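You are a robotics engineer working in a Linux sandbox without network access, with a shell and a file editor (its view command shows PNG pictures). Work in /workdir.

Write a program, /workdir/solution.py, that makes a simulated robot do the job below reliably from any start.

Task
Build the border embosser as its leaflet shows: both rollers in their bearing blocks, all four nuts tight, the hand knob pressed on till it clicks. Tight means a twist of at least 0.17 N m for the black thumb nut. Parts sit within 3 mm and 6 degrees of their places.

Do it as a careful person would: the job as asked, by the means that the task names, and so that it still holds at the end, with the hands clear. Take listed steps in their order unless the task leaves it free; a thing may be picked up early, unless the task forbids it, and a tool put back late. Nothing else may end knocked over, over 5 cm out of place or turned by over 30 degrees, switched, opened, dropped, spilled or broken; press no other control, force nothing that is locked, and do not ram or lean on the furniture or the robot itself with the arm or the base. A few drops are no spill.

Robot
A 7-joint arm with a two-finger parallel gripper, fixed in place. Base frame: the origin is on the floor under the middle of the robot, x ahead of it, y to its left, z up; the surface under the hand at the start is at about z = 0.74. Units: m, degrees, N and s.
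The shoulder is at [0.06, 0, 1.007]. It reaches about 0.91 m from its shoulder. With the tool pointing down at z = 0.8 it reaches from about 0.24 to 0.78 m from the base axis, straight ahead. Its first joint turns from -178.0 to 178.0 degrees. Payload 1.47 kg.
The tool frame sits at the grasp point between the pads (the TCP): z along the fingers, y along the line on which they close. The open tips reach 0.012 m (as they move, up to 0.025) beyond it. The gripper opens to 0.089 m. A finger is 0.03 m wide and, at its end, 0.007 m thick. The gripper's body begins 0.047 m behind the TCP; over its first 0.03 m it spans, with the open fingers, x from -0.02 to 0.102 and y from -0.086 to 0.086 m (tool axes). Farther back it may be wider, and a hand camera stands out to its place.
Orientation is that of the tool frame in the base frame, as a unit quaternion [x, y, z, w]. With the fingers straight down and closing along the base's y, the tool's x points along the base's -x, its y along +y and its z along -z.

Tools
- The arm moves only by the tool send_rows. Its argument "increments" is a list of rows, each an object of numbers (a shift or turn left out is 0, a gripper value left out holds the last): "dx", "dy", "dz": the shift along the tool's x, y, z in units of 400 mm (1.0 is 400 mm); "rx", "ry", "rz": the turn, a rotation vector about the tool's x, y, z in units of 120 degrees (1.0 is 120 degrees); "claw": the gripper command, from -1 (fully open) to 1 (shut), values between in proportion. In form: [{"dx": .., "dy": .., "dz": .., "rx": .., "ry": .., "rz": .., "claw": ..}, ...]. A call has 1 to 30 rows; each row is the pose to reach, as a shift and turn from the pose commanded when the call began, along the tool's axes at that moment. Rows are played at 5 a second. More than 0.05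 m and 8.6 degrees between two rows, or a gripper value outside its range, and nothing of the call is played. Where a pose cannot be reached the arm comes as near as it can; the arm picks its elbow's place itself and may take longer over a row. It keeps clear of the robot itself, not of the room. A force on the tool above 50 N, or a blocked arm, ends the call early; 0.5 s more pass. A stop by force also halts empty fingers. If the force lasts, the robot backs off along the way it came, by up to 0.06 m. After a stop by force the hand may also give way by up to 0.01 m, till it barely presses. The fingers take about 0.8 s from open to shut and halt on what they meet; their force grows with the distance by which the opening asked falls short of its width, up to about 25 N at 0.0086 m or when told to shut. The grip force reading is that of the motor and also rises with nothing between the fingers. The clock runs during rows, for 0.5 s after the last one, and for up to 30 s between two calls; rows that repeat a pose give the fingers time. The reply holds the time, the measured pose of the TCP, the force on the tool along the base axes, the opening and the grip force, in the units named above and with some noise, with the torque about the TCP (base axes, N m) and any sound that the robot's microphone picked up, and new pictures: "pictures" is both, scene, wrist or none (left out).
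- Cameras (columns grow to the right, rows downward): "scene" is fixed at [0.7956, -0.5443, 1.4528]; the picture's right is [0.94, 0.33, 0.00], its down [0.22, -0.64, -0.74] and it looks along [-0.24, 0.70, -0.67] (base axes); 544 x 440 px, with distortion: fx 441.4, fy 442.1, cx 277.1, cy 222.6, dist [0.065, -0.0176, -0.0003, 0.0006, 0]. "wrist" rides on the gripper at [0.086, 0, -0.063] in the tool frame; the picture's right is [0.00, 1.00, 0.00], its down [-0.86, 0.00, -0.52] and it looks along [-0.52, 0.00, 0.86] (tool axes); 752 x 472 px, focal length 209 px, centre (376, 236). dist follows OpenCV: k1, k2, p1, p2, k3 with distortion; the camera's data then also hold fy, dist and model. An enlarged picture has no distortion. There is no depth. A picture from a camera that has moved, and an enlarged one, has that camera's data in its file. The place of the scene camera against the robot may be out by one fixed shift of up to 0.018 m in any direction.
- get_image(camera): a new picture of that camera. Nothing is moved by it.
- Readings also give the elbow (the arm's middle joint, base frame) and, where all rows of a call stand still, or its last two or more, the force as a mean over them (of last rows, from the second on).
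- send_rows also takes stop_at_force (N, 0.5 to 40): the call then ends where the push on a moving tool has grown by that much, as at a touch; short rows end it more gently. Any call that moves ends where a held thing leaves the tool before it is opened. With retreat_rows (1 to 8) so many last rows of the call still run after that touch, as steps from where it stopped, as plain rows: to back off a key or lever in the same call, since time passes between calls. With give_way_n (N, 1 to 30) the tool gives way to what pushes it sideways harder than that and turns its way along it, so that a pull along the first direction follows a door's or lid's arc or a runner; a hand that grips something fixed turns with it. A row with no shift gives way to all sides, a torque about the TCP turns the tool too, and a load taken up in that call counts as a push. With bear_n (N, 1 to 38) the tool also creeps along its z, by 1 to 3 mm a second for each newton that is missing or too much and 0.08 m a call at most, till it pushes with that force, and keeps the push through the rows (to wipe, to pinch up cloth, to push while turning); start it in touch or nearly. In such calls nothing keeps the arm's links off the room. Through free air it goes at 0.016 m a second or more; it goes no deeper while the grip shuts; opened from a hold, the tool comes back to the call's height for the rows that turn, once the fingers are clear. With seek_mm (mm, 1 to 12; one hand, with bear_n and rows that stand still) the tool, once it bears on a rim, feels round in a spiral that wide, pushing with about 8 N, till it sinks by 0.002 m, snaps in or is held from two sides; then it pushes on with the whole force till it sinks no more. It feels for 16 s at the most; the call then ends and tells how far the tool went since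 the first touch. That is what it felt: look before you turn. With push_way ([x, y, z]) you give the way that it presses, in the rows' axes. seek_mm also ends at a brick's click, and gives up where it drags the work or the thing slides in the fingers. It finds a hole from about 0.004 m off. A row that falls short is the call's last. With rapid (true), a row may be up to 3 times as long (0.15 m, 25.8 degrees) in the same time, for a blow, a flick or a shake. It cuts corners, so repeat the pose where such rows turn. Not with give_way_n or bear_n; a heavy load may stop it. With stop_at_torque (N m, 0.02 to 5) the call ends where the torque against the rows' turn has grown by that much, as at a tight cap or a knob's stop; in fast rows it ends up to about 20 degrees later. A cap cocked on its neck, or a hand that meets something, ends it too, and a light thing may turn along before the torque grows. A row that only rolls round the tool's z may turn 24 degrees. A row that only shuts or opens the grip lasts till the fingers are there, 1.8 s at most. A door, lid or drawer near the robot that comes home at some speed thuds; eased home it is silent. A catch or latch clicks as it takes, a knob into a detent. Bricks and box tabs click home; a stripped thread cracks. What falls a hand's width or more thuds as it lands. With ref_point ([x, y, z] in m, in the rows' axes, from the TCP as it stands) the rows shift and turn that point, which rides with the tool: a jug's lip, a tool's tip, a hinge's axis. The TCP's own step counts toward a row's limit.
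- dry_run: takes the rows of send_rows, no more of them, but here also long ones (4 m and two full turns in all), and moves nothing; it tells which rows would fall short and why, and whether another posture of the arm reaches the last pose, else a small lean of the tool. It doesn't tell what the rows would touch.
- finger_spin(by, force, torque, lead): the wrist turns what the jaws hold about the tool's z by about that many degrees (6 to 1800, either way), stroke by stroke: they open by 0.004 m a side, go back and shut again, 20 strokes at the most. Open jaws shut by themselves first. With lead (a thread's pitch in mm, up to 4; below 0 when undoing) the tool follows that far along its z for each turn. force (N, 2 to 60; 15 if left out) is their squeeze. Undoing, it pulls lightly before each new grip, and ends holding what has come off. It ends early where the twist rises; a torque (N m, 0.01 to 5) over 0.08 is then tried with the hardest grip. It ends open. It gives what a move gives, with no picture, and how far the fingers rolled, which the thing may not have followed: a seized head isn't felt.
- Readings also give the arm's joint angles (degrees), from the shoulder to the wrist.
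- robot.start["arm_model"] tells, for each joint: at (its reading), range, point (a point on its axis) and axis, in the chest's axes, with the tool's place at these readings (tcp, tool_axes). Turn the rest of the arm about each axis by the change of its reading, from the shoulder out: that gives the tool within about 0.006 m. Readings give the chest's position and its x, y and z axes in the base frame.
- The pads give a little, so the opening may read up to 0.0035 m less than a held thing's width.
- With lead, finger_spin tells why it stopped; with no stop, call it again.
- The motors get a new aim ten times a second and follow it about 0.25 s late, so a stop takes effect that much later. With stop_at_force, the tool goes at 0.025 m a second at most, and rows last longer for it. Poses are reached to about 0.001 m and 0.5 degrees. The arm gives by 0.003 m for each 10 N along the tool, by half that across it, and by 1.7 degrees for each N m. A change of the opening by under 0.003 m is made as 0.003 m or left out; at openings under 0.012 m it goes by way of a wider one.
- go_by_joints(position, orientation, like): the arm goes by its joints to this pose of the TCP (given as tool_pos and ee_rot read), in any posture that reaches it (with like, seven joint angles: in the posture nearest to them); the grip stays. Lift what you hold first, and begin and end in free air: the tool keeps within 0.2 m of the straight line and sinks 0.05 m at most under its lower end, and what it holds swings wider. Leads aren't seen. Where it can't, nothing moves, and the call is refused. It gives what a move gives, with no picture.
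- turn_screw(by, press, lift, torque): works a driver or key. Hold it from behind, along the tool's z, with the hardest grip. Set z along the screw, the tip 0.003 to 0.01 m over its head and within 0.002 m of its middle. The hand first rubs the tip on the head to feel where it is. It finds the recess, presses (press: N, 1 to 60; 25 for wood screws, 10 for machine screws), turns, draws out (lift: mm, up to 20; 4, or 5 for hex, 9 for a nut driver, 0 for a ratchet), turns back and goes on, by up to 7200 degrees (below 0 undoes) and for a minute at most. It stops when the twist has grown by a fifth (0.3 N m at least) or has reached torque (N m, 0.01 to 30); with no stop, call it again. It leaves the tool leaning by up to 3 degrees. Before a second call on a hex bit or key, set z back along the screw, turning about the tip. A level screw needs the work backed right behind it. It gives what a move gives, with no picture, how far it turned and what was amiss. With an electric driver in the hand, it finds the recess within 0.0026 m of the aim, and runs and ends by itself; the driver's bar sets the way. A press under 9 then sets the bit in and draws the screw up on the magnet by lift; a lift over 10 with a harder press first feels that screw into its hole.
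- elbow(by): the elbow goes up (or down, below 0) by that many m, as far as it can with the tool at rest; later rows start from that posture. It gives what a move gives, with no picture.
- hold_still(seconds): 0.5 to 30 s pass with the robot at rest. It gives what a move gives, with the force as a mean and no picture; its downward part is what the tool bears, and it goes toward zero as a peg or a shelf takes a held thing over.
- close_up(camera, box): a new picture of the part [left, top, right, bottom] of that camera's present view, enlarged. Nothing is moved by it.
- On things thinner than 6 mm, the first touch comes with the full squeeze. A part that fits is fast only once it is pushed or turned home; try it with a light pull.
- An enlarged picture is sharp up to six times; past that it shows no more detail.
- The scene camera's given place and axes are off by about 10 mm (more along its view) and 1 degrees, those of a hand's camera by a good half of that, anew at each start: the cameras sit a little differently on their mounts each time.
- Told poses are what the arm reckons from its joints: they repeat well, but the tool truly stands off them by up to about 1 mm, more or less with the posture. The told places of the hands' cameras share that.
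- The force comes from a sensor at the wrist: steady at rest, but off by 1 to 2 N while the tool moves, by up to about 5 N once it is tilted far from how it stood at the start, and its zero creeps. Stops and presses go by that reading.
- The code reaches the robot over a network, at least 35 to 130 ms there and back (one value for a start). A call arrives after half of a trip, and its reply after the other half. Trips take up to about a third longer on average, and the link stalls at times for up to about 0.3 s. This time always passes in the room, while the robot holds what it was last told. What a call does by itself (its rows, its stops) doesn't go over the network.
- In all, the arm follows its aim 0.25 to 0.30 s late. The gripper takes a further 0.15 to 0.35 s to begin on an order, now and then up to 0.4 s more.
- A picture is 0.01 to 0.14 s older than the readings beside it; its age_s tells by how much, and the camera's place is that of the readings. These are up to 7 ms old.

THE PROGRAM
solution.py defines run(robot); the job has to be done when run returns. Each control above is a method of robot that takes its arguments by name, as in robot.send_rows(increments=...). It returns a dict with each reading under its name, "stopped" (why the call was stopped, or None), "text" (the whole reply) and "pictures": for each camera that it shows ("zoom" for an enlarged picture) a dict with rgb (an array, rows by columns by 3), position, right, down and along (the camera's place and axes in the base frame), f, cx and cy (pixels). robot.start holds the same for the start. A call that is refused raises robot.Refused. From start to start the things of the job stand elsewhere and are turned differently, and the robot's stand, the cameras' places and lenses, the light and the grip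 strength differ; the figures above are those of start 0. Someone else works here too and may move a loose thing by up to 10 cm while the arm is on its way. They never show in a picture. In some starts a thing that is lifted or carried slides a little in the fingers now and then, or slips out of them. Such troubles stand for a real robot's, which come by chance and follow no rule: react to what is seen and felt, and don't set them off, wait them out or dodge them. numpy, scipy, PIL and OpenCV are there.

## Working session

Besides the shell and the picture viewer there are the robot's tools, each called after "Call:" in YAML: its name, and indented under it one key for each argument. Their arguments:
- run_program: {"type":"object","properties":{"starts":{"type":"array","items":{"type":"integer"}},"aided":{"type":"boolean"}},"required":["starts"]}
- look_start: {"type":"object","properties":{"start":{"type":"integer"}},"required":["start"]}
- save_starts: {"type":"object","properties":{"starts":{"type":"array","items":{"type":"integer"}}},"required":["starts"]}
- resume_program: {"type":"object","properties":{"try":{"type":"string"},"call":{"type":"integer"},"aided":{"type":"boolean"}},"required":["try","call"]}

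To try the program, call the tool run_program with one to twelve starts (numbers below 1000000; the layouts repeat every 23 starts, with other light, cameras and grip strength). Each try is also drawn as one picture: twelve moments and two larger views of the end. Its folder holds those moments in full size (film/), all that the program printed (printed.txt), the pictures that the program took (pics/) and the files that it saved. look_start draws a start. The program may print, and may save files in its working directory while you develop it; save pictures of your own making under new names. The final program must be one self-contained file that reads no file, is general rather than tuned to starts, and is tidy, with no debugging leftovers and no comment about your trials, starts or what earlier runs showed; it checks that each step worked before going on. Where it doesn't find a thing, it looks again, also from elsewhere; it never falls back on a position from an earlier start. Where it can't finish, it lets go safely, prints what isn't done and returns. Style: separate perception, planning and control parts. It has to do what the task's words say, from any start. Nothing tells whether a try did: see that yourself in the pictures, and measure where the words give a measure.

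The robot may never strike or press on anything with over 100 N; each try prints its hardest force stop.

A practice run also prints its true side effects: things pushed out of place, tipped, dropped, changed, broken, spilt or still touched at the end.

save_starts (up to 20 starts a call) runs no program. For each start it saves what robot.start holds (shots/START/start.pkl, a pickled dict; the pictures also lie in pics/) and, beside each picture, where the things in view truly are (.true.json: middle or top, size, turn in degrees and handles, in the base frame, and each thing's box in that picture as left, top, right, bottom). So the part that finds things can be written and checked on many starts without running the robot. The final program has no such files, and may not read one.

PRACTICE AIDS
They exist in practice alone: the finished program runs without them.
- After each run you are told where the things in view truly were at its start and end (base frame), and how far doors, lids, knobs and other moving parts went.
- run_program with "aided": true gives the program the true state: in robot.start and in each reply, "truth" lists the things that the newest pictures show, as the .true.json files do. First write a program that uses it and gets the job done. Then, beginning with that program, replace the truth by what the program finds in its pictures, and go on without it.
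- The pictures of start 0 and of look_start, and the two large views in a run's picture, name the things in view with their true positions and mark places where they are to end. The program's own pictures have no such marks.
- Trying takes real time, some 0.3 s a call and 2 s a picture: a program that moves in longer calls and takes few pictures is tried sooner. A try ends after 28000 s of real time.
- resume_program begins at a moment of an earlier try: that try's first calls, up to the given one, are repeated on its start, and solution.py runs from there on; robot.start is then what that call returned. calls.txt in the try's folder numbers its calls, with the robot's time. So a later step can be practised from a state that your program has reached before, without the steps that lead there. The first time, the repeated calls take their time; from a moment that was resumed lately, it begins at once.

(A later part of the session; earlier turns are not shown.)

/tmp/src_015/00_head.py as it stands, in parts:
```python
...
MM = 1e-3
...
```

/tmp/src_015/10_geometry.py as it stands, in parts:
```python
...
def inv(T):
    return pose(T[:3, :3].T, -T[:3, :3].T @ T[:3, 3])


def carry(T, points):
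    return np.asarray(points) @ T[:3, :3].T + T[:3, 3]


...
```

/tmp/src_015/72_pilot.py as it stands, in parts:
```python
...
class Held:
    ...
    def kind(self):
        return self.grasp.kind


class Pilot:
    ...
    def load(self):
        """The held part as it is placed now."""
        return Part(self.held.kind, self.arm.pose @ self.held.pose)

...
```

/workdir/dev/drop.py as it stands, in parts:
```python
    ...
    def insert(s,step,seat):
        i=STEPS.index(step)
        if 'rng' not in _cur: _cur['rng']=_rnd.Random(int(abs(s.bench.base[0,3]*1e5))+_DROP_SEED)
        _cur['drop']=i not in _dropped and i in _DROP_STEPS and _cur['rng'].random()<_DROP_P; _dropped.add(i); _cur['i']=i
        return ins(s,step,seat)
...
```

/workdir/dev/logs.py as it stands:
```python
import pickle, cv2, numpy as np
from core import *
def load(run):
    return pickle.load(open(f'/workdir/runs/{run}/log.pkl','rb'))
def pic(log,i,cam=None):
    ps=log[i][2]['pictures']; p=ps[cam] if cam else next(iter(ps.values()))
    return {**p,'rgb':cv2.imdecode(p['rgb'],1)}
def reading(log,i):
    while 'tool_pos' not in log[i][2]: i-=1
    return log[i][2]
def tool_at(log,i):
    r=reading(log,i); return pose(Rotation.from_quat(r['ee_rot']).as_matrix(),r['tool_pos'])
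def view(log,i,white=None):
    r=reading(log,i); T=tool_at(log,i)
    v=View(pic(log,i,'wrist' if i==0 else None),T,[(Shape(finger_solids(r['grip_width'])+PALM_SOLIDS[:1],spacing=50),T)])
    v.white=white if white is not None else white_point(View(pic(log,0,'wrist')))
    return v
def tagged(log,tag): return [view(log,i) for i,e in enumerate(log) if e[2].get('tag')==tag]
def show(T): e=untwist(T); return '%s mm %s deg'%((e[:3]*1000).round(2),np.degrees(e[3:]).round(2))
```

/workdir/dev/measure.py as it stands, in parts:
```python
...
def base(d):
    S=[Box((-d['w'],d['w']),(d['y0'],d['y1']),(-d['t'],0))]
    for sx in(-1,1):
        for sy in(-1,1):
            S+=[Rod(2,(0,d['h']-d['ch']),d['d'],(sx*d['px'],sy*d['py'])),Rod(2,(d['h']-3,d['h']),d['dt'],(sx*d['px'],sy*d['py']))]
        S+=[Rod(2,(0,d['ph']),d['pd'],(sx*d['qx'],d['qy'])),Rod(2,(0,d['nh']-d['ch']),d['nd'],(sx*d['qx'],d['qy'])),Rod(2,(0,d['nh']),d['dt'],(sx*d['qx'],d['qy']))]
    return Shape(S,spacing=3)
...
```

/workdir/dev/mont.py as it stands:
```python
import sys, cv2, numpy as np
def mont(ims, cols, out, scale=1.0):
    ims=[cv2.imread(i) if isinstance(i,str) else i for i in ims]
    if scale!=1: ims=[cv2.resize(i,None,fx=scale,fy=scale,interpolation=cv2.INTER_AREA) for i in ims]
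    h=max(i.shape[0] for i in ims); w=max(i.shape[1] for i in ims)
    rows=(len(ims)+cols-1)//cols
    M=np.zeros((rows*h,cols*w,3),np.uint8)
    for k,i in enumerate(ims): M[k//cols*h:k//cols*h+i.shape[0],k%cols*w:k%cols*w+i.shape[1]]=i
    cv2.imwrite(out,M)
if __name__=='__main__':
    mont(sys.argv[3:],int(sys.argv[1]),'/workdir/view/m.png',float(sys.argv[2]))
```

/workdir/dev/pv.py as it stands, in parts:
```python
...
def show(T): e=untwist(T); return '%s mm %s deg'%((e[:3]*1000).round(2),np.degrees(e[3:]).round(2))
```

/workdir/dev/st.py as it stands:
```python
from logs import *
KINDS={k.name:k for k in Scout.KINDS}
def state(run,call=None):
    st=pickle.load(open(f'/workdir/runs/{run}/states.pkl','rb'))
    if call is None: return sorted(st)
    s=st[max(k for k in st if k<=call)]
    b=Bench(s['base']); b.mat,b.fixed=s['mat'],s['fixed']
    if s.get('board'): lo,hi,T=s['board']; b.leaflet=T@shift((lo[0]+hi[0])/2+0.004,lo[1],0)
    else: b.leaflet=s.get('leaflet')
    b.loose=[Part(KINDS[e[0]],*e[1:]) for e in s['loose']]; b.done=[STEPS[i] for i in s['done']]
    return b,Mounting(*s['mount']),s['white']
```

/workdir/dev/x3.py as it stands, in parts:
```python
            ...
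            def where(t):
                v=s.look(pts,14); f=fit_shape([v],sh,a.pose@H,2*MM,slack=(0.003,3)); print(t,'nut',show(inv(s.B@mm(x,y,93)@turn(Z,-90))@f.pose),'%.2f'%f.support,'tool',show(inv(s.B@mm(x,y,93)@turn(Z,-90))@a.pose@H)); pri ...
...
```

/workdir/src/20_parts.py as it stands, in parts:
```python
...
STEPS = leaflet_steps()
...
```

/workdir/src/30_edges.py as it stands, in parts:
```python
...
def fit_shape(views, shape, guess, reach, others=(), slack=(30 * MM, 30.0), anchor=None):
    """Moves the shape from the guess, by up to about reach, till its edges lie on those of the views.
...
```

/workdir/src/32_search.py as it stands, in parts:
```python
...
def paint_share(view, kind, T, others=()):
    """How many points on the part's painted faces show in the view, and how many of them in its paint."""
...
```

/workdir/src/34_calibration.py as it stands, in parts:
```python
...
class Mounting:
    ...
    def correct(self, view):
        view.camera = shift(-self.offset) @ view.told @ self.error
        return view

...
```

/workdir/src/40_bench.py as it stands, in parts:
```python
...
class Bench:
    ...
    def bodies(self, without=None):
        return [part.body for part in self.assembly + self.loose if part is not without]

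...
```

```bash
cd /workdir && grep -h "stop:" runs/0[12]*/trace.txt | sed 's/.*stop: //; s/stopped in row [0-9]*: //; s/| heard.*//' | cut -c1-75 | sort | uniq -c | sort -rn; cat > /tmp/t.py <<'EOF'
import sys; sys.path.insert(0,'/workdir/dev')
from st import *
from mont import mont
run='023_start3'; log=load(run); b,m,w=state(run,121)
print([(t['name'][:5],(carry(inv(b.base),np.array(t['centre']))*1000).round().tolist(),t['yaw'],t['tilt']) for t in log[123][2]['truth'] if 'white' in t['name']])
views=[m.correct(view(log,i,w)) for i in (124,125)]
step=STEPS[4]
for T in (b.base@step.seat,):
    fit=fit_shape(views,step.kind.shape,T,2.5*MM,b.bodies(),(np.where(step.way != 0, 3 * MM, 0.8 * MM), 2))
    print(fit.support,fit.share,show(inv(T)@fit.pose),[paint_share(v,step.kind,fit.pose,b.bodies()) for v in views])
mont([v.rgb[:,:,::-1].copy() for v in views],2,'/workdir/view/a.png',0.9)
EOF
python3 /tmp/t.py
```

```text
    390 the force on the tool changed by as much as was asked; the commanded pose n
    238 the twist at the wrist rose to the torque asked for 
     40 None 
     25 it sank and bears again, or is held from two sides; the commanded pose is n
     24 the torque grew by the amount asked; the commanded pose is now the measured
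     20 the held thing left the tool; the commanded pose is now the measured one 
      4 the force on the tool passed its limit at 50 N (the readings are from after
      1 the grip shut on nothing 
      1 it turns too hard, or the strokes slip, at about 0.23 N m 
[('white', [-63.0, 3.0, 115.0], -46.0, 14), ('white', [-269.0, -72.0, 2.0], -45.0, 0)]
0.230083166665293 0.8049645390070922 [-1.54  0.09 -1.81] mm [ 1.51 -0.84 -0.22] deg [(186, np.int64(18)), (186, np.int64(20))]
```

View /workdir/view/a.png

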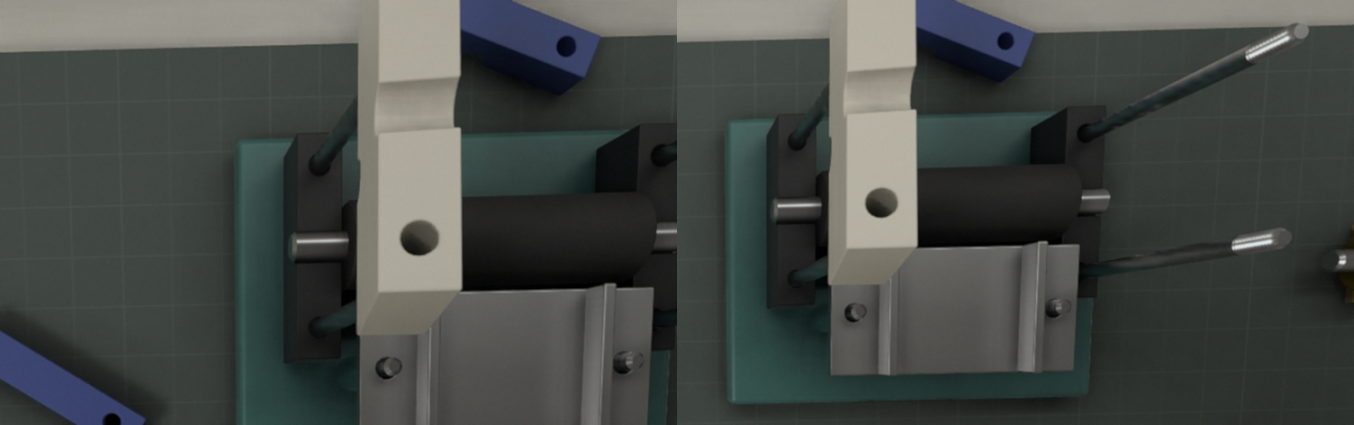

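```bash
cd /workdir; ls; ls src dev runs | head -150; wc -l src/*
```

```text
dev
pics
runs
shots
solution.py
src
start0
view
dev:
ba0.py
ba_sift.py
basic.py
brief.sh
build.py
chk1.py
core.py
drop.py
ed.py
exp_hold.py
exp_torque.py
g1.py
hand.py
handview.py
knob.py
lint.py
load.py
logs.py
meas5.pkl
measure.py
measure2.py
mkresume.py
mont.py
pics.py
pv.py
rec.py
slips.py
st.py
surv.py
t1.py
t2.py
t3.py
t4.py
t5.py
t6.py
t7.py
trace.py
x1.py
x2.py
x3.py
x4.py
x_common.py

runs:
002_start7
003_start7
004_start0
005_start5
006_start5
007_start5
008_start5
009_start5
010_start0
010_start2
011_start1
011_start10
011_start11
011_start3
011_start4
011_start5
011_start6
011_start7
011_start8
011_start9
012_start5
013_start5
014_start0
014_start1
014_start2
014_start3
014_start4
014_start6
015_start0
015_start1
015_start10
015_start11
015_start2
015_start7
015_start8
015_start9
016_start0
017_start10
017_start11
017_start12
017_start13
017_start14
017_start15
017_start16
017_start17
017_start18
017_start19
017_start20
017_start21
018_start18
018_start19
018_start21
018_start22
019_start21
020_start21
021_start21
022_start23
022_start24
022_start25
022_start26
022_start27
022_start28
022_start29
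022_start30
023_start1
023_start2
023_start3
023_start4
023_start5
023_start6
024_start0

src:
00_head.py
10_geometry.py
20_parts.py
30_edges.py
32_search.py
34_calibration.py
36_finder.py
40_bench.py
50_kinematics.py
55_planning.py
57_grasping.py
70_arm.py
72_pilot.py
74_scout.py
76_fitter.py
90_job.py
    14 src/00_head.py
   258 src/10_geometry.py
   240 src/20_parts.py
   156 src/30_edges.py
   146 src/32_search.py
    81 src/34_calibration.py
   123 src/36_finder.py
   115 src/40_bench.py
   111 src/50_kinematics.py
    66 src/55_planning.py
   170 src/57_grasping.py
    95 src/70_arm.py
    83 src/72_pilot.py
   185 src/74_scout.py
   198 src/76_fitter.py
   137 src/90_job.py
  2178 total
```

```bash
cd /workdir; cat src/00_head.py src/10_geometry.py src/20_parts.py
```

```text
"""Builds the border embosser shown in its leaflet."""
import functools
import itertools
from dataclasses import dataclass, field

import cv2
import numpy as np
from scipy.optimize import least_squares
from scipy.sparse.csgraph import connected_components
from scipy.spatial import KDTree
from scipy.spatial.transform import Rotation

MM = 1e-3
TABLE_ABOUT = 0.74
# ======================================================================================
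# Geometry: poses are 4 x 4 matrices, lengths are metres, angles are degrees
# ======================================================================================
X, Y, Z = np.eye(3)


def unit(v):
    return v / (np.linalg.norm(v, axis=-1, keepdims=True) + 1e-12)


def pose(rotation=np.eye(3), position=(0, 0, 0)):
    T = np.eye(4)
    T[:3, :3], T[:3, 3] = rotation, position
    return T


def shift(*vector):
    return pose(position=np.ravel(vector))


def shift_mm(x, y, z):
    return shift(x * MM, y * MM, z * MM)


def turn(axis, degrees, about=None):
    T = pose(Rotation.from_rotvec(unit(np.asarray(axis, float)) * degrees, degrees=True).as_matrix())
    return T if about is None else shift(about) @ T @ shift(-about)


def twist(step):
    """The pose for a small step: a shift, then a rotation vector in radians."""
    return pose(Rotation.from_rotvec(step[3:]).as_matrix(), step[:3])


def untwist(T):
    return np.r_[T[:3, 3], Rotation.from_matrix(T[:3, :3]).as_rotvec()]


def inv(T):
    return pose(T[:3, :3].T, -T[:3, :3].T @ T[:3, 3])


def carry(T, points):
    return np.asarray(points) @ T[:3, :3].T + T[:3, 3]


def angle_between(a, b):
    return np.degrees(np.arccos(np.clip(unit(a) @ unit(b), -1, 1)))


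def heading(v):
    return np.degrees(np.arctan2(v[..., 1], v[..., 0]))


def wrap(degrees):
    return (degrees + 180) % 360 - 180


def swing(a, b, about=None):
    """The smallest rotation that brings direction a onto direction b."""
    axis = np.cross(a, b)
    if np.linalg.norm(axis) < 1e-9:
        axis = np.cross(a, X if abs(unit(a)[0]) < 0.9 else Y)
    return turn(axis, angle_between(a, b), about)


def gap(A, B):
    """Distance and angle between two poses."""
    step = untwist(inv(A) @ B)
    return np.linalg.norm(step[:3]), np.degrees(np.linalg.norm(step[3:]))


def mean_rotation(poses):
    return Rotation.from_matrix([T[:3, :3] for T in poses]).mean().as_matrix()


def line_samples(a, b, spacing):
    count = max(2, int(np.linalg.norm(b - a) / spacing + 0.37))
    points = a + np.outer((np.arange(count) + 0.5) / count, b - a)
    return points, np.tile(unit(b - a), (count, 1))


def lattice(low, high, spacing):
    """Evenly spread points that fill the range from low to high, its ends included."""
    axes = [np.linspace(a, b, int(np.ceil((b - a) / spacing)) + 1) for a, b in zip(low, high)]
    return np.stack(np.meshgrid(*axes, indexing='ij'), -1).reshape(-1, len(axes))


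class Box:
    """A box along the axes of its part, given by its extents in millimetres."""

    def __init__(self, x, y, z, painted=True):
        self.low, self.high = np.sort(np.array([x, y, z], float) * MM, axis=1).T
        self.painted = painted

    def distance(self, points):
        out = np.maximum(self.low - points, points - self.high)
        return np.linalg.norm(np.maximum(out, 0), axis=-1) + np.minimum(out.max(-1), 0)

    def span(self, origin, rays, grow=0.0):
        """Where the rays from origin enter and leave the solid; they miss it where enter > leave."""
        rays = np.where(np.abs(rays) < 1e-12, 1e-12, rays)
        a, b = (self.low - grow - origin) / rays, (self.high + grow - origin) / rays
        return np.minimum(a, b).max(-1), np.maximum(a, b).min(-1)

    def corners(self):
        return np.array(list(itertools.product(*zip(self.low, self.high))))

    def skin(self, spacing):
        points = lattice(self.low, self.high, spacing)
        return points[self.distance(points) > -1e-6]

    def edges(self, spacing):
        c = self.corners()
        return [line_samples(c[i], c[i + bit], spacing) for bit in (1, 2, 4) for i in range(8) if not i & bit]

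    def outline(self, eye, spacing):
        return []


class Rod:
    """A cylinder along one axis of its part (0, 1 or 2), given in millimetres."""

    def __init__(self, axis, ends, diameter, at=(0, 0), painted=True):
        self.axis, self.across = axis, [k for k in range(3) if k != axis]
        self.ends, self.radius, self.at = np.sort(ends) * MM, diameter * MM / 2, np.array(at) * MM
        self.painted = painted
        self.low, self.high = self.point(self.ends[0], -self.radius), self.point(self.ends[1], self.radius)

    def point(self, along, offset):
        offset = self.at + offset
        points = np.empty(offset.shape[:-1] + (3,))
        points[..., self.axis], points[..., self.across] = along, offset
        return points

    def distance(self, points):
        along = points[..., self.axis]
        a = np.maximum(self.ends[0] - along, along - self.ends[1])
        r = np.linalg.norm(points[..., self.across] - self.at, axis=-1) - self.radius
        return np.hypot(np.maximum(a, 0), np.maximum(r, 0)) + np.minimum(np.maximum(a, r), 0)

    def span(self, origin, rays, grow=0.0):
        o, d = origin[self.across] - self.at, rays[..., self.across]
        dd, od = (d * d).sum(-1) + 1e-18, d @ o
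        disc = od ** 2 - dd * (o @ o - (self.radius + grow) ** 2)
        root = np.sqrt(np.maximum(disc, 0))
        along = np.where(np.abs(rays[..., self.axis]) < 1e-12, 1e-12, rays[..., self.axis])
        a, b = (self.ends[0] - grow - origin[self.axis]) / along, (self.ends[1] + grow - origin[self.axis]) / along
        enter = np.maximum((-od - root) / dd, np.minimum(a, b))
        leave = np.minimum((-od + root) / dd, np.maximum(a, b))
        return enter, np.where(disc > 0, leave, -np.inf)

    def corners(self):
        return np.vstack([self.rim(end, self.radius / 4)[0] for end in self.ends])

    def skin(self, spacing):
        ring = self.rim(0, spacing)[0][:, self.across] - self.at
        side = [self.point(along, ring) for along in lattice(self.ends[:1], self.ends[1:], spacing)[:, 0]]
        return np.vstack(side + [self.point(end, ring[::2] * 0.55) for end in self.ends])

    def rim(self, along, spacing):
        count = max(20, int(2 * np.pi * self.radius / spacing + 0.37))
        a = (np.arange(count) + 0.5) * 2 * np.pi / count
        tangents = np.zeros((count, 3))
        tangents[:, self.across] = np.c_[-np.sin(a), np.cos(a)]
        return self.point(along, self.radius * np.c_[np.cos(a), np.sin(a)]), tangents

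    def edges(self, spacing):
        return [self.rim(end, spacing) for end in self.ends]

    def side_line(self, offset, spacing):
        return line_samples(self.point(self.ends[0], offset), self.point(self.ends[1], offset), spacing)

    def outline(self, eye, spacing):
        """The two lines along which the round side turns away from the eye."""
        to_eye = eye[self.across] - self.at
        cos = self.radius / np.linalg.norm(to_eye)
        if cos >= 1:
            return []
        u = unit(to_eye)
        sideways = np.sqrt(1 - cos ** 2) * np.array([-u[1], u[0]])
        return [self.side_line(self.radius * (cos * u + s * sideways), spacing) for s in (-1, 1)]


class Shape:
    """A union of solids less its bores, with the edges that a camera can find on it (to within rough mm)."""

    def __init__(self, solids, bores=(), extra_edges=(), spacing=2.0, rough=0.12):
        self.solids, self.bores, self.spacing, self.rough = list(solids), list(bores), spacing * MM, rough * MM
        self.corners = np.vstack([s.corners() for s in self.solids])
        self.low, self.high = self.corners.min(0), self.corners.max(0)
        self.centre, self.radius = (self.low + self.high) / 2, np.linalg.norm(self.high - self.low) / 2
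        curves = [c for s in self.solids for c in s.edges(self.spacing)]
        curves += [c for b in self.bores for c in b.edges(self.spacing / 2)] + list(extra_edges)
        points, tangents = (np.vstack(c) for c in zip(*curves))
        keep = self.is_crease(points, tangents)
        self.edge_points, self.edge_tangents = points[keep], tangents[keep]

    def skin(self):
        """Points all over the surface, close enough that no finger fits between them."""
        points = np.vstack([s.skin(5 * MM) for s in self.solids])
        return points[self.distance(points) > -0.3 * MM]

    def distance(self, points):
        """Signed distance to the solids, with the bores counted as filled."""
        return np.min([s.distance(points) for s in self.solids], axis=0)

    def contains(self, points):
        inside = self.distance(points) < 0
        for bore in self.bores:
            inside &= bore.distance(points) > 0
        return inside

    def is_crease(self, points, tangents):
        """Which points lie on a ridge, or in a corner that is more than the step standing for a chamfer."""
        u = unit(np.cross(tangents, [0.31, 0.53, 0.79]))
        v = np.cross(tangents, u)
        ring = np.array([np.cos(a) * u + np.sin(a) * v for a in np.arange(16) * np.pi / 8])
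        near, far = (self.contains(points + radius * MM * ring).sum(0) for radius in (0.2, 2.2))
        return (near > 1) & (near < 7) | (near > 9) & (near < 15) & (far > 8)

    def first_hit(self, eye, rays, grow=0.0):
        """How far along each ray the shape is met (inf: never), and whether it is painted there."""
        holes = [b.span(eye, rays, 0.05 * MM - grow) for b in self.bores]
        hits = []
        for solid in self.solids:
            enter, leave = solid.span(eye, rays, grow)
            for hole_enter, hole_leave in holes:
                enter = np.where((hole_enter <= enter) & (enter < hole_leave), hole_leave, enter)
            hits.append(np.where((enter < leave) & (leave > 0), enter, np.inf))
        return np.min(hits, axis=0), np.array([s.painted for s in self.solids])[np.argmin(hits, axis=0)]

    def hides(self, eye, points, grow):
        return self.first_hit(eye, points - eye, grow)[0] < 1

    def contour(self, eye):
        """Points and directions of all edges that show from the eye (in the shape's frame)."""
        lines = [c for s in self.solids for c in s.outline(eye, self.spacing)]
        points = np.vstack([self.edge_points] + [p for p, _ in lines])
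        tangents = np.vstack([self.edge_tangents] + [t for _, t in lines])
        shows = ~self.hides(eye, points, -0.12 * MM)
        return points[shows], tangents[shows]


class Group:
    """Bodies (shape, pose) that move as one and can be fitted like a single shape."""

    def __init__(self, bodies, rough):
        self.bodies, self.centre, self.rough = bodies, bodies[0][0].centre, rough * MM

    def contour(self, eye):
        contours = [(*shape.contour(carry(inv(T), eye)), T) for shape, T in self.bodies]
        points = np.vstack([carry(T, p) for p, _, T in contours])
        tangents = np.vstack([t @ T[:3, :3].T for _, t, T in contours])
        hidden = [shape.hides(carry(inv(T), eye), carry(inv(T), points), -0.12 * MM) for shape, T in self.bodies]
        shows = ~np.any(hidden, axis=0)
        return points[shows], tangents[shows]
# ======================================================================================
# The kit, in millimetres. The base's frame has its origin on the plate, amid the four
# posts, with x along the rollers towards the knob, y towards the back and z up.
# ======================================================================================
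SIDES = (-1, 1)
POST_X, POST_Y, POST_TOP = 60.0, 28.0, 104.0
PIN_X, PIN_Y, PILLAR_TOP, PIN_TOP = 40.0, -43.0, 35.0, 44.8
POSTS = [(-POST_X, -POST_Y), (POST_X, POST_Y), (-POST_X, POST_Y), (POST_X, -POST_Y)]
PLATE_THICKNESS, MAT_THICKNESS, REST_HEIGHT = 14.0, 6.0, 8.0
BLOCK_WIDTH, BLACK_HEIGHT, WHITE_HEIGHT, BLUE_HEIGHT, SPACER_HEIGHT = 16.0, 24.0, 31.0, 16.0, 14.0
BRIDGE_FOOT, BRIDGE_HEIGHT, NUT_HEIGHT = 7.0, 16.0, 15.0
WHITE_LEVEL, BLUE_LEVEL, SPACER_LEVEL, BRIDGE_LEVEL, NUT_LEVEL = np.cumsum(
    [BLACK_HEIGHT, WHITE_HEIGHT, BLUE_HEIGHT, SPACER_HEIGHT, BRIDGE_FOOT])
AXLE_PLAY, END_PLAY, SHORT_SHAFT, LONG_SHAFT, KNOB_BORE, KNOB_LENGTH = 0.5, 4.4, 68.8, 85.8, 14.0, 21.0
THREAD_PITCH, THREAD_TRAVEL = 1.0, 5.8
SEAT_TOLERANCE = 2.5 * MM


@dataclass(frozen=True, eq=False)
class Hold:
    """Where the pads can pinch a part: across which axis, how wide it is there, and around which point."""
    across: np.ndarray
    width: float
    point: np.ndarray
    cost: float = 0.0


def holds(across, width, points, cost=0.0):
    """Holds at the points, of which the first is the best balanced."""
    points = np.array(points, float)
    return [Hold(across, width * MM, p * MM, cost + 0.4 * np.linalg.norm(p - points[0])) for p in points]


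@dataclass(eq=False)
class Kind:
    """A kind of part. rests are the directions in its frame that can point up, the usual ones first."""
    name: str
    paint: str
    shape: Shape
    holds: list
    rests: list
    half_turns: list = field(default_factory=list)   # axes of the half turns that leave it looking the same
    axis: np.ndarray = None                          # it is round about this axis
    usual_rests: int = 1
    look_alikes: list = field(default_factory=list)  # turns that change how it lies but hardly its outline

    def flips(self):
        return [np.eye(4)] + [turn(axis, 180, self.shape.centre) for axis in self.half_turns]

    def equivalents(self, step):
        """All turns that leave the part looking the same; those about a round part's axis step degrees apart."""
        spins = [np.eye(4)] if self.axis is None else [turn(self.axis, a) for a in np.arange(0, 360, step)]
        return [flip @ spin for flip in self.flips() for spin in spins]

    def nearest(self, T, like):
        """The pose that puts the part where T does and is turned most nearly as like is."""
        options = [T @ flip for flip in self.flips()]
        if self.axis is not None:
            options = [pose((swing(like[:3, :3] @ self.axis, P[:3, :3] @ self.axis) @ like)[:3, :3], P[:3, 3])
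                       for P in options]
        return min(options, key=lambda P: gap(P, like)[1])

    def apart(self, A, B):
        """By how much (distance of the middles, angle) two poses of the part differ."""
        A = self.nearest(A, B)
        return np.linalg.norm(self.middle(A) - self.middle(B)), gap(A, B)[1]

    def middle(self, T):
        return carry(T, self.shape.centre)

    def bottom(self, T):
        return carry(T, self.shape.corners)[:, 2].min()

    def levelled(self, T):
        """The pose set straight on the nearest rest, unless that would move the part by more than a fit can err."""
        options = ((T @ E, up) for E in self.equivalents(2) for up in self.rests)
        P, up = max(options, key=lambda option: option[0][2, :3] @ option[1])
        level = swing(P[:3, :3] @ up, Z, self.middle(P)) @ P
        moved = np.abs(carry(level, self.shape.corners) - carry(P, self.shape.corners))[:, 2].max()
        return level if moved < 1.5 * MM else P

    def resting(self, up, yaw, place):
        """The pose with that direction up, the middle over the place and the underside at its height."""
        T = turn(Z, yaw) @ swing(up, Z) @ shift(-self.shape.centre)
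        return shift(place[0], place[1], place[2] - self.bottom(T)) @ T

    def restings(self, up, place, step=30):
        """The different poses of that kind, about step degrees apart."""
        first = self.resting(up, 0, place)
        period = next(yaw for yaw in (step, 180, 360) if self.apart(first, self.resting(up, yaw, place))[1] < 1)
        return [self.resting(up, yaw, place) for yaw in np.arange(0, period, step)]


def base_kind():
    solids = [Box((-83.9, 83.9), (-82, 45), (-PLATE_THICKNESS - 0.3, 0))]
    for at in POSTS:
        solids += [Rod(2, (0, POST_TOP - 1.2), 5.85, at, False),
                   Rod(2, (POST_TOP - 3, POST_TOP + 0.1), 3.95, at, False)]
    for at in [(s * PIN_X, PIN_Y) for s in SIDES]:
        solids += [Rod(2, (0, PILLAR_TOP - 0.3), 13.7, at), Rod(2, (0, PIN_TOP - 1.3), 5.7, at, False),
                   Rod(2, (0, PIN_TOP), 3.95, at, False)]
    return Kind('base', 'teal', Shape(solids, spacing=3), [], [Z])


def block_kind(name, paint, height, notch_heights):
    ends = (0.2, height - 0.2)
    notches = [Rod(0, (-7.87, 7.87), 10.7, (0, np.clip(z, *ends))) for z in notch_heights]
    lips = [n.side_line(np.array([s * n.radius, 0]), 2 * MM) for n in notches for s in SIDES]
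    holes = [Rod(2, ends, 7.25, (0, s * POST_Y)) for s in SIDES]
    shape = Shape([Box((-7.87, 7.87), (-38.85, 38.85), ends)], holes + notches, lips)
    pinches = holds(X, BLOCK_WIDTH, [(0, y, height - 4) for y in (0, -14, 14, -28, 28)])
    pinches += holds(Y, 78, [(0, 0, height / 2), (0, 0, height - 6), (0, 0, 6)], cost=30)
    pinches += holds(Z, height, [(4, y, height / 2) for y in (0, -20, 20)], cost=30)
    if len(notch_heights) == 2:
        return Kind(name, paint, shape, pinches, [Z, X], [Z, X, Y])
    rolls = (90, 180, 270) if height == BLOCK_WIDTH else (180,)
    return Kind(name, paint, shape, pinches, [Z, X, -Z], [Z], look_alikes=[turn(Y, a, shape.centre) for a in rolls])


def roller_kind(name, paint, body, far_end):
    shaft = [Rod(0, (1.1 - SHORT_SHAFT, far_end - 1.1), 9.87, painted=False),
             Rod(0, (-SHORT_SHAFT, far_end), 7.1, painted=False)]
    pinches = holds(Y, 30, [(x, 0, 0) for x in (0, -14, 14)])
    if far_end == SHORT_SHAFT:
        return Kind(name, paint, Shape(body + shaft), pinches, [Z], [Z], X)
    return Kind(name, paint, Shape(body + shaft), pinches, [Z], axis=X, look_alikes=[turn(Z, 180)])


def feed_plate_kind():
    ribs = [Box((s * 26.2, s * 29.7), (-24.65, 24.65), (1, 13.6)) for s in SIDES]
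    shape = Shape([Box((-48.85, 48.85), (-24.65, 24.65), (0.2, 3.8))] + ribs,
                  [Rod(2, (0.2, 3.8), 7.4, (s * PIN_X, 0)) for s in SIDES])
    pinches = holds(X, 60, [(0, y, 11) for y in (0, -20.5, 20.5)])
    return Kind('feed plate', 'silver', shape, pinches, [Z], [Z])


def bridge_kind():
    feet = [Box((s * 51, s * 68.85), (-38.85, 38.85), (0.3, BRIDGE_FOOT - 0.1)) for s in SIDES]
    shape = Shape([Box((-51.5, 51.5), (-12, 12), (1.5, BRIDGE_HEIGHT - 1.3))] + feet,
                  [Rod(2, (0.3, BRIDGE_FOOT - 0.1), 7.45, at) for at in POSTS])
    pinches = holds(Y, 24, [(x, 0, 11.5) for x in (0, -12, 12, -24, 24)])
    return Kind('bridge', 'white', shape, pinches, [Z, -Z], [Z], look_alikes=[turn(X, 180, shape.centre)])


def spacer_kind():
    ends = (0.1, SPACER_HEIGHT - 0.05)
    shape = Shape([Rod(2, ends, 15.6)], [Rod(2, ends, 6.95)], spacing=1)
    return Kind('spacer', 'red', shape, holds(Y, 16, [(0, 0, 11), (0, 0, 7)]), [Z, X], [X], Z)


def nut_kind():
    shape = Shape([Rod(2, (6.05, NUT_HEIGHT - 1.2), 24.6), Rod(2, (7, NUT_HEIGHT), 22.65), Rod(2, (0, 7), 14)],
                  [Rod(2, (0, NUT_HEIGHT), 6.5)], spacing=1, rough=0.25)
    on_rim_and_collar = unit(np.array([-6.05, 0, 5.3]))
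    return Kind('thumb nut', 'black', shape, holds(Y, 25, [(0, 0, 11.5), (0, 0, 8.5)]), [Z, on_rim_and_collar, X, -Z],
                axis=Z, usual_rests=2, look_alikes=[turn(X, 180, 10 * MM * Z)])


def knob_kind():
    shape = Shape([Rod(0, (0.7, KNOB_LENGTH - 0.7), 45.6), Rod(0, (0, KNOB_LENGTH), 43.7)],
                  [Rod(0, (0, KNOB_BORE), 10.6)], spacing=1.5, rough=0.35)
    return Kind('hand knob', 'purple', shape, holds(Y, 46, [(KNOB_LENGTH / 2, 0, 0)]), [Z, X, -X], axis=X,
                look_alikes=[turn(Z, 180, shape.centre)])


def leaflet_shape():
    """The leaflet on its stand, with the frames of its pictures: x along its foot, y up its slope, z out of it."""
    frames = [Box((x, x + 79), (y, y + 86.5), (0, 0.4)) for x in np.arange(-200, 200, 80.2) for y in (101.5, 189.5)]
    return Shape([Box((-210, 210), (7, 307), (-3, 0)), Box((-200, 200), (14, 100.5), (0, 0.4))] + frames,
                 spacing=8, rough=1.0)


BASE, LEAFLET = base_kind(), leaflet_shape()
BLACK_BLOCK = block_kind('black bearing block', 'black', BLACK_HEIGHT, [BLACK_HEIGHT])
WHITE_BLOCK = block_kind('white bearing block', 'white', WHITE_HEIGHT, [0, WHITE_HEIGHT])
BLUE_BLOCK = block_kind('blue bearing block', 'blue', BLUE_HEIGHT, [0])
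RUBBER_ROLLER = roller_kind('rubber roller', 'black', [Rod(0, (-49, 49), 29.85)], SHORT_SHAFT)
GOLD_ROLLER = roller_kind('gold roller', 'gold', [Rod(0, (-48.9, 48.9), 30), Rod(0, (-49.7, 49.7), 27.8)], LONG_SHAFT)
FEED_PLATE, BRIDGE, SPACER, NUT, KNOB = feed_plate_kind(), bridge_kind(), spacer_kind(), nut_kind(), knob_kind()


@dataclass(frozen=True, eq=False)
class Step:
    """A part of the leaflet's list, with its seat in the base's frame and the way it moves to get there."""
    kind: Kind
    seat: np.ndarray
    entry: float            # how far before the seat it meets what guides it
    fall: float = 0.0       # how far it may slide home by itself, where the hand has no room to follow
    way: np.ndarray = field(default_factory=lambda: -Z)

    @property
    def lead_in(self):
        """The shift from the seat to where the part hangs before its guides, clear above the posts."""
        before = -(self.entry + 3 * MM) * self.way
        return np.r_[before[:2], (POST_TOP + 8) * MM - self.kind.bottom(self.seat)]

    def short_of_seat(self, T):
        """How far a part at T, in the base's frame, still has to go."""
        return (self.kind.middle(self.seat) - self.kind.middle(T)) @ self.way


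def leaflet_steps():
    def onto_posts(kind, places, level, fall):
        return [Step(kind, shift_mm(x, y, level), (POST_TOP - level) * MM, fall * MM) for x, y in places]

    def into_notches(kind, level):
        return [Step(kind, shift_mm(0, 0, level - AXLE_PLAY), 12 * MM)]

    ends = [(s * POST_X, 0) for s in SIDES]
    return (onto_posts(BLACK_BLOCK, ends, 0, 30) + into_notches(RUBBER_ROLLER, WHITE_LEVEL)
            + [Step(FEED_PLATE, shift_mm(0, PIN_Y, PILLAR_TOP), (PIN_TOP - PILLAR_TOP) * MM)]
            + onto_posts(WHITE_BLOCK, ends, WHITE_LEVEL, 20) + into_notches(GOLD_ROLLER, BLUE_LEVEL)
            + onto_posts(BLUE_BLOCK, ends, BLUE_LEVEL, 20) + onto_posts(SPACER, POSTS, SPACER_LEVEL, 15)
            + onto_posts(BRIDGE, [(0, 0)], BRIDGE_LEVEL, 5) + onto_posts(NUT, POSTS, NUT_LEVEL, 6)
            + [Step(KNOB, shift_mm(LONG_SHAFT - KNOB_BORE, 0, BLUE_LEVEL - AXLE_PLAY), KNOB_BORE * MM, way=-X)])


STEPS = leaflet_steps()
NUT_STEPS = [step for step in STEPS if step.kind is NUT]
FULL_OPENING = 0.0889


def fingertip_reach(opening):
    """How far the fingertips stand beyond the TCP; they swing on 55 mm links."""
    return np.sqrt((55 * MM) ** 2 - (opening / 2 - 9 * MM) ** 2) - 30 * MM


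def finger_solids(opening):
    """The fingers and their links, in the tool frame."""
    half, tip = opening / 2 / MM, fingertip_reach(opening) / MM
    return [solid for s in SIDES for solid in (
        Box((-15, 15), (s * half, s * (half + 7.5)), (tip - 40, tip)),
        Box((-9, 9), (s * (half + 4), s * (half + 13)), (tip - 40, tip - 8)),
        Box((-15, 15), (s * (half + 3), s * (half + 19)), (tip - 54, tip - 36)),
        Box((-9, 9), (s * 12, s * (half + 36)), (-95, tip - 50)))]


PALM_SOLIDS = [Box((-20, 20), (-40, 40), (-77, -47)), Box((-40, 40), (-54, 54), (-260, -77)),
               Box((-62, -20), (-17, 17), (-126, -82))]
CAMERA_SOLIDS = [Box((20, 104), (-17, 17), (-110, -47)), Box((20, 70), (-17, 17), (-170, -110))]
```

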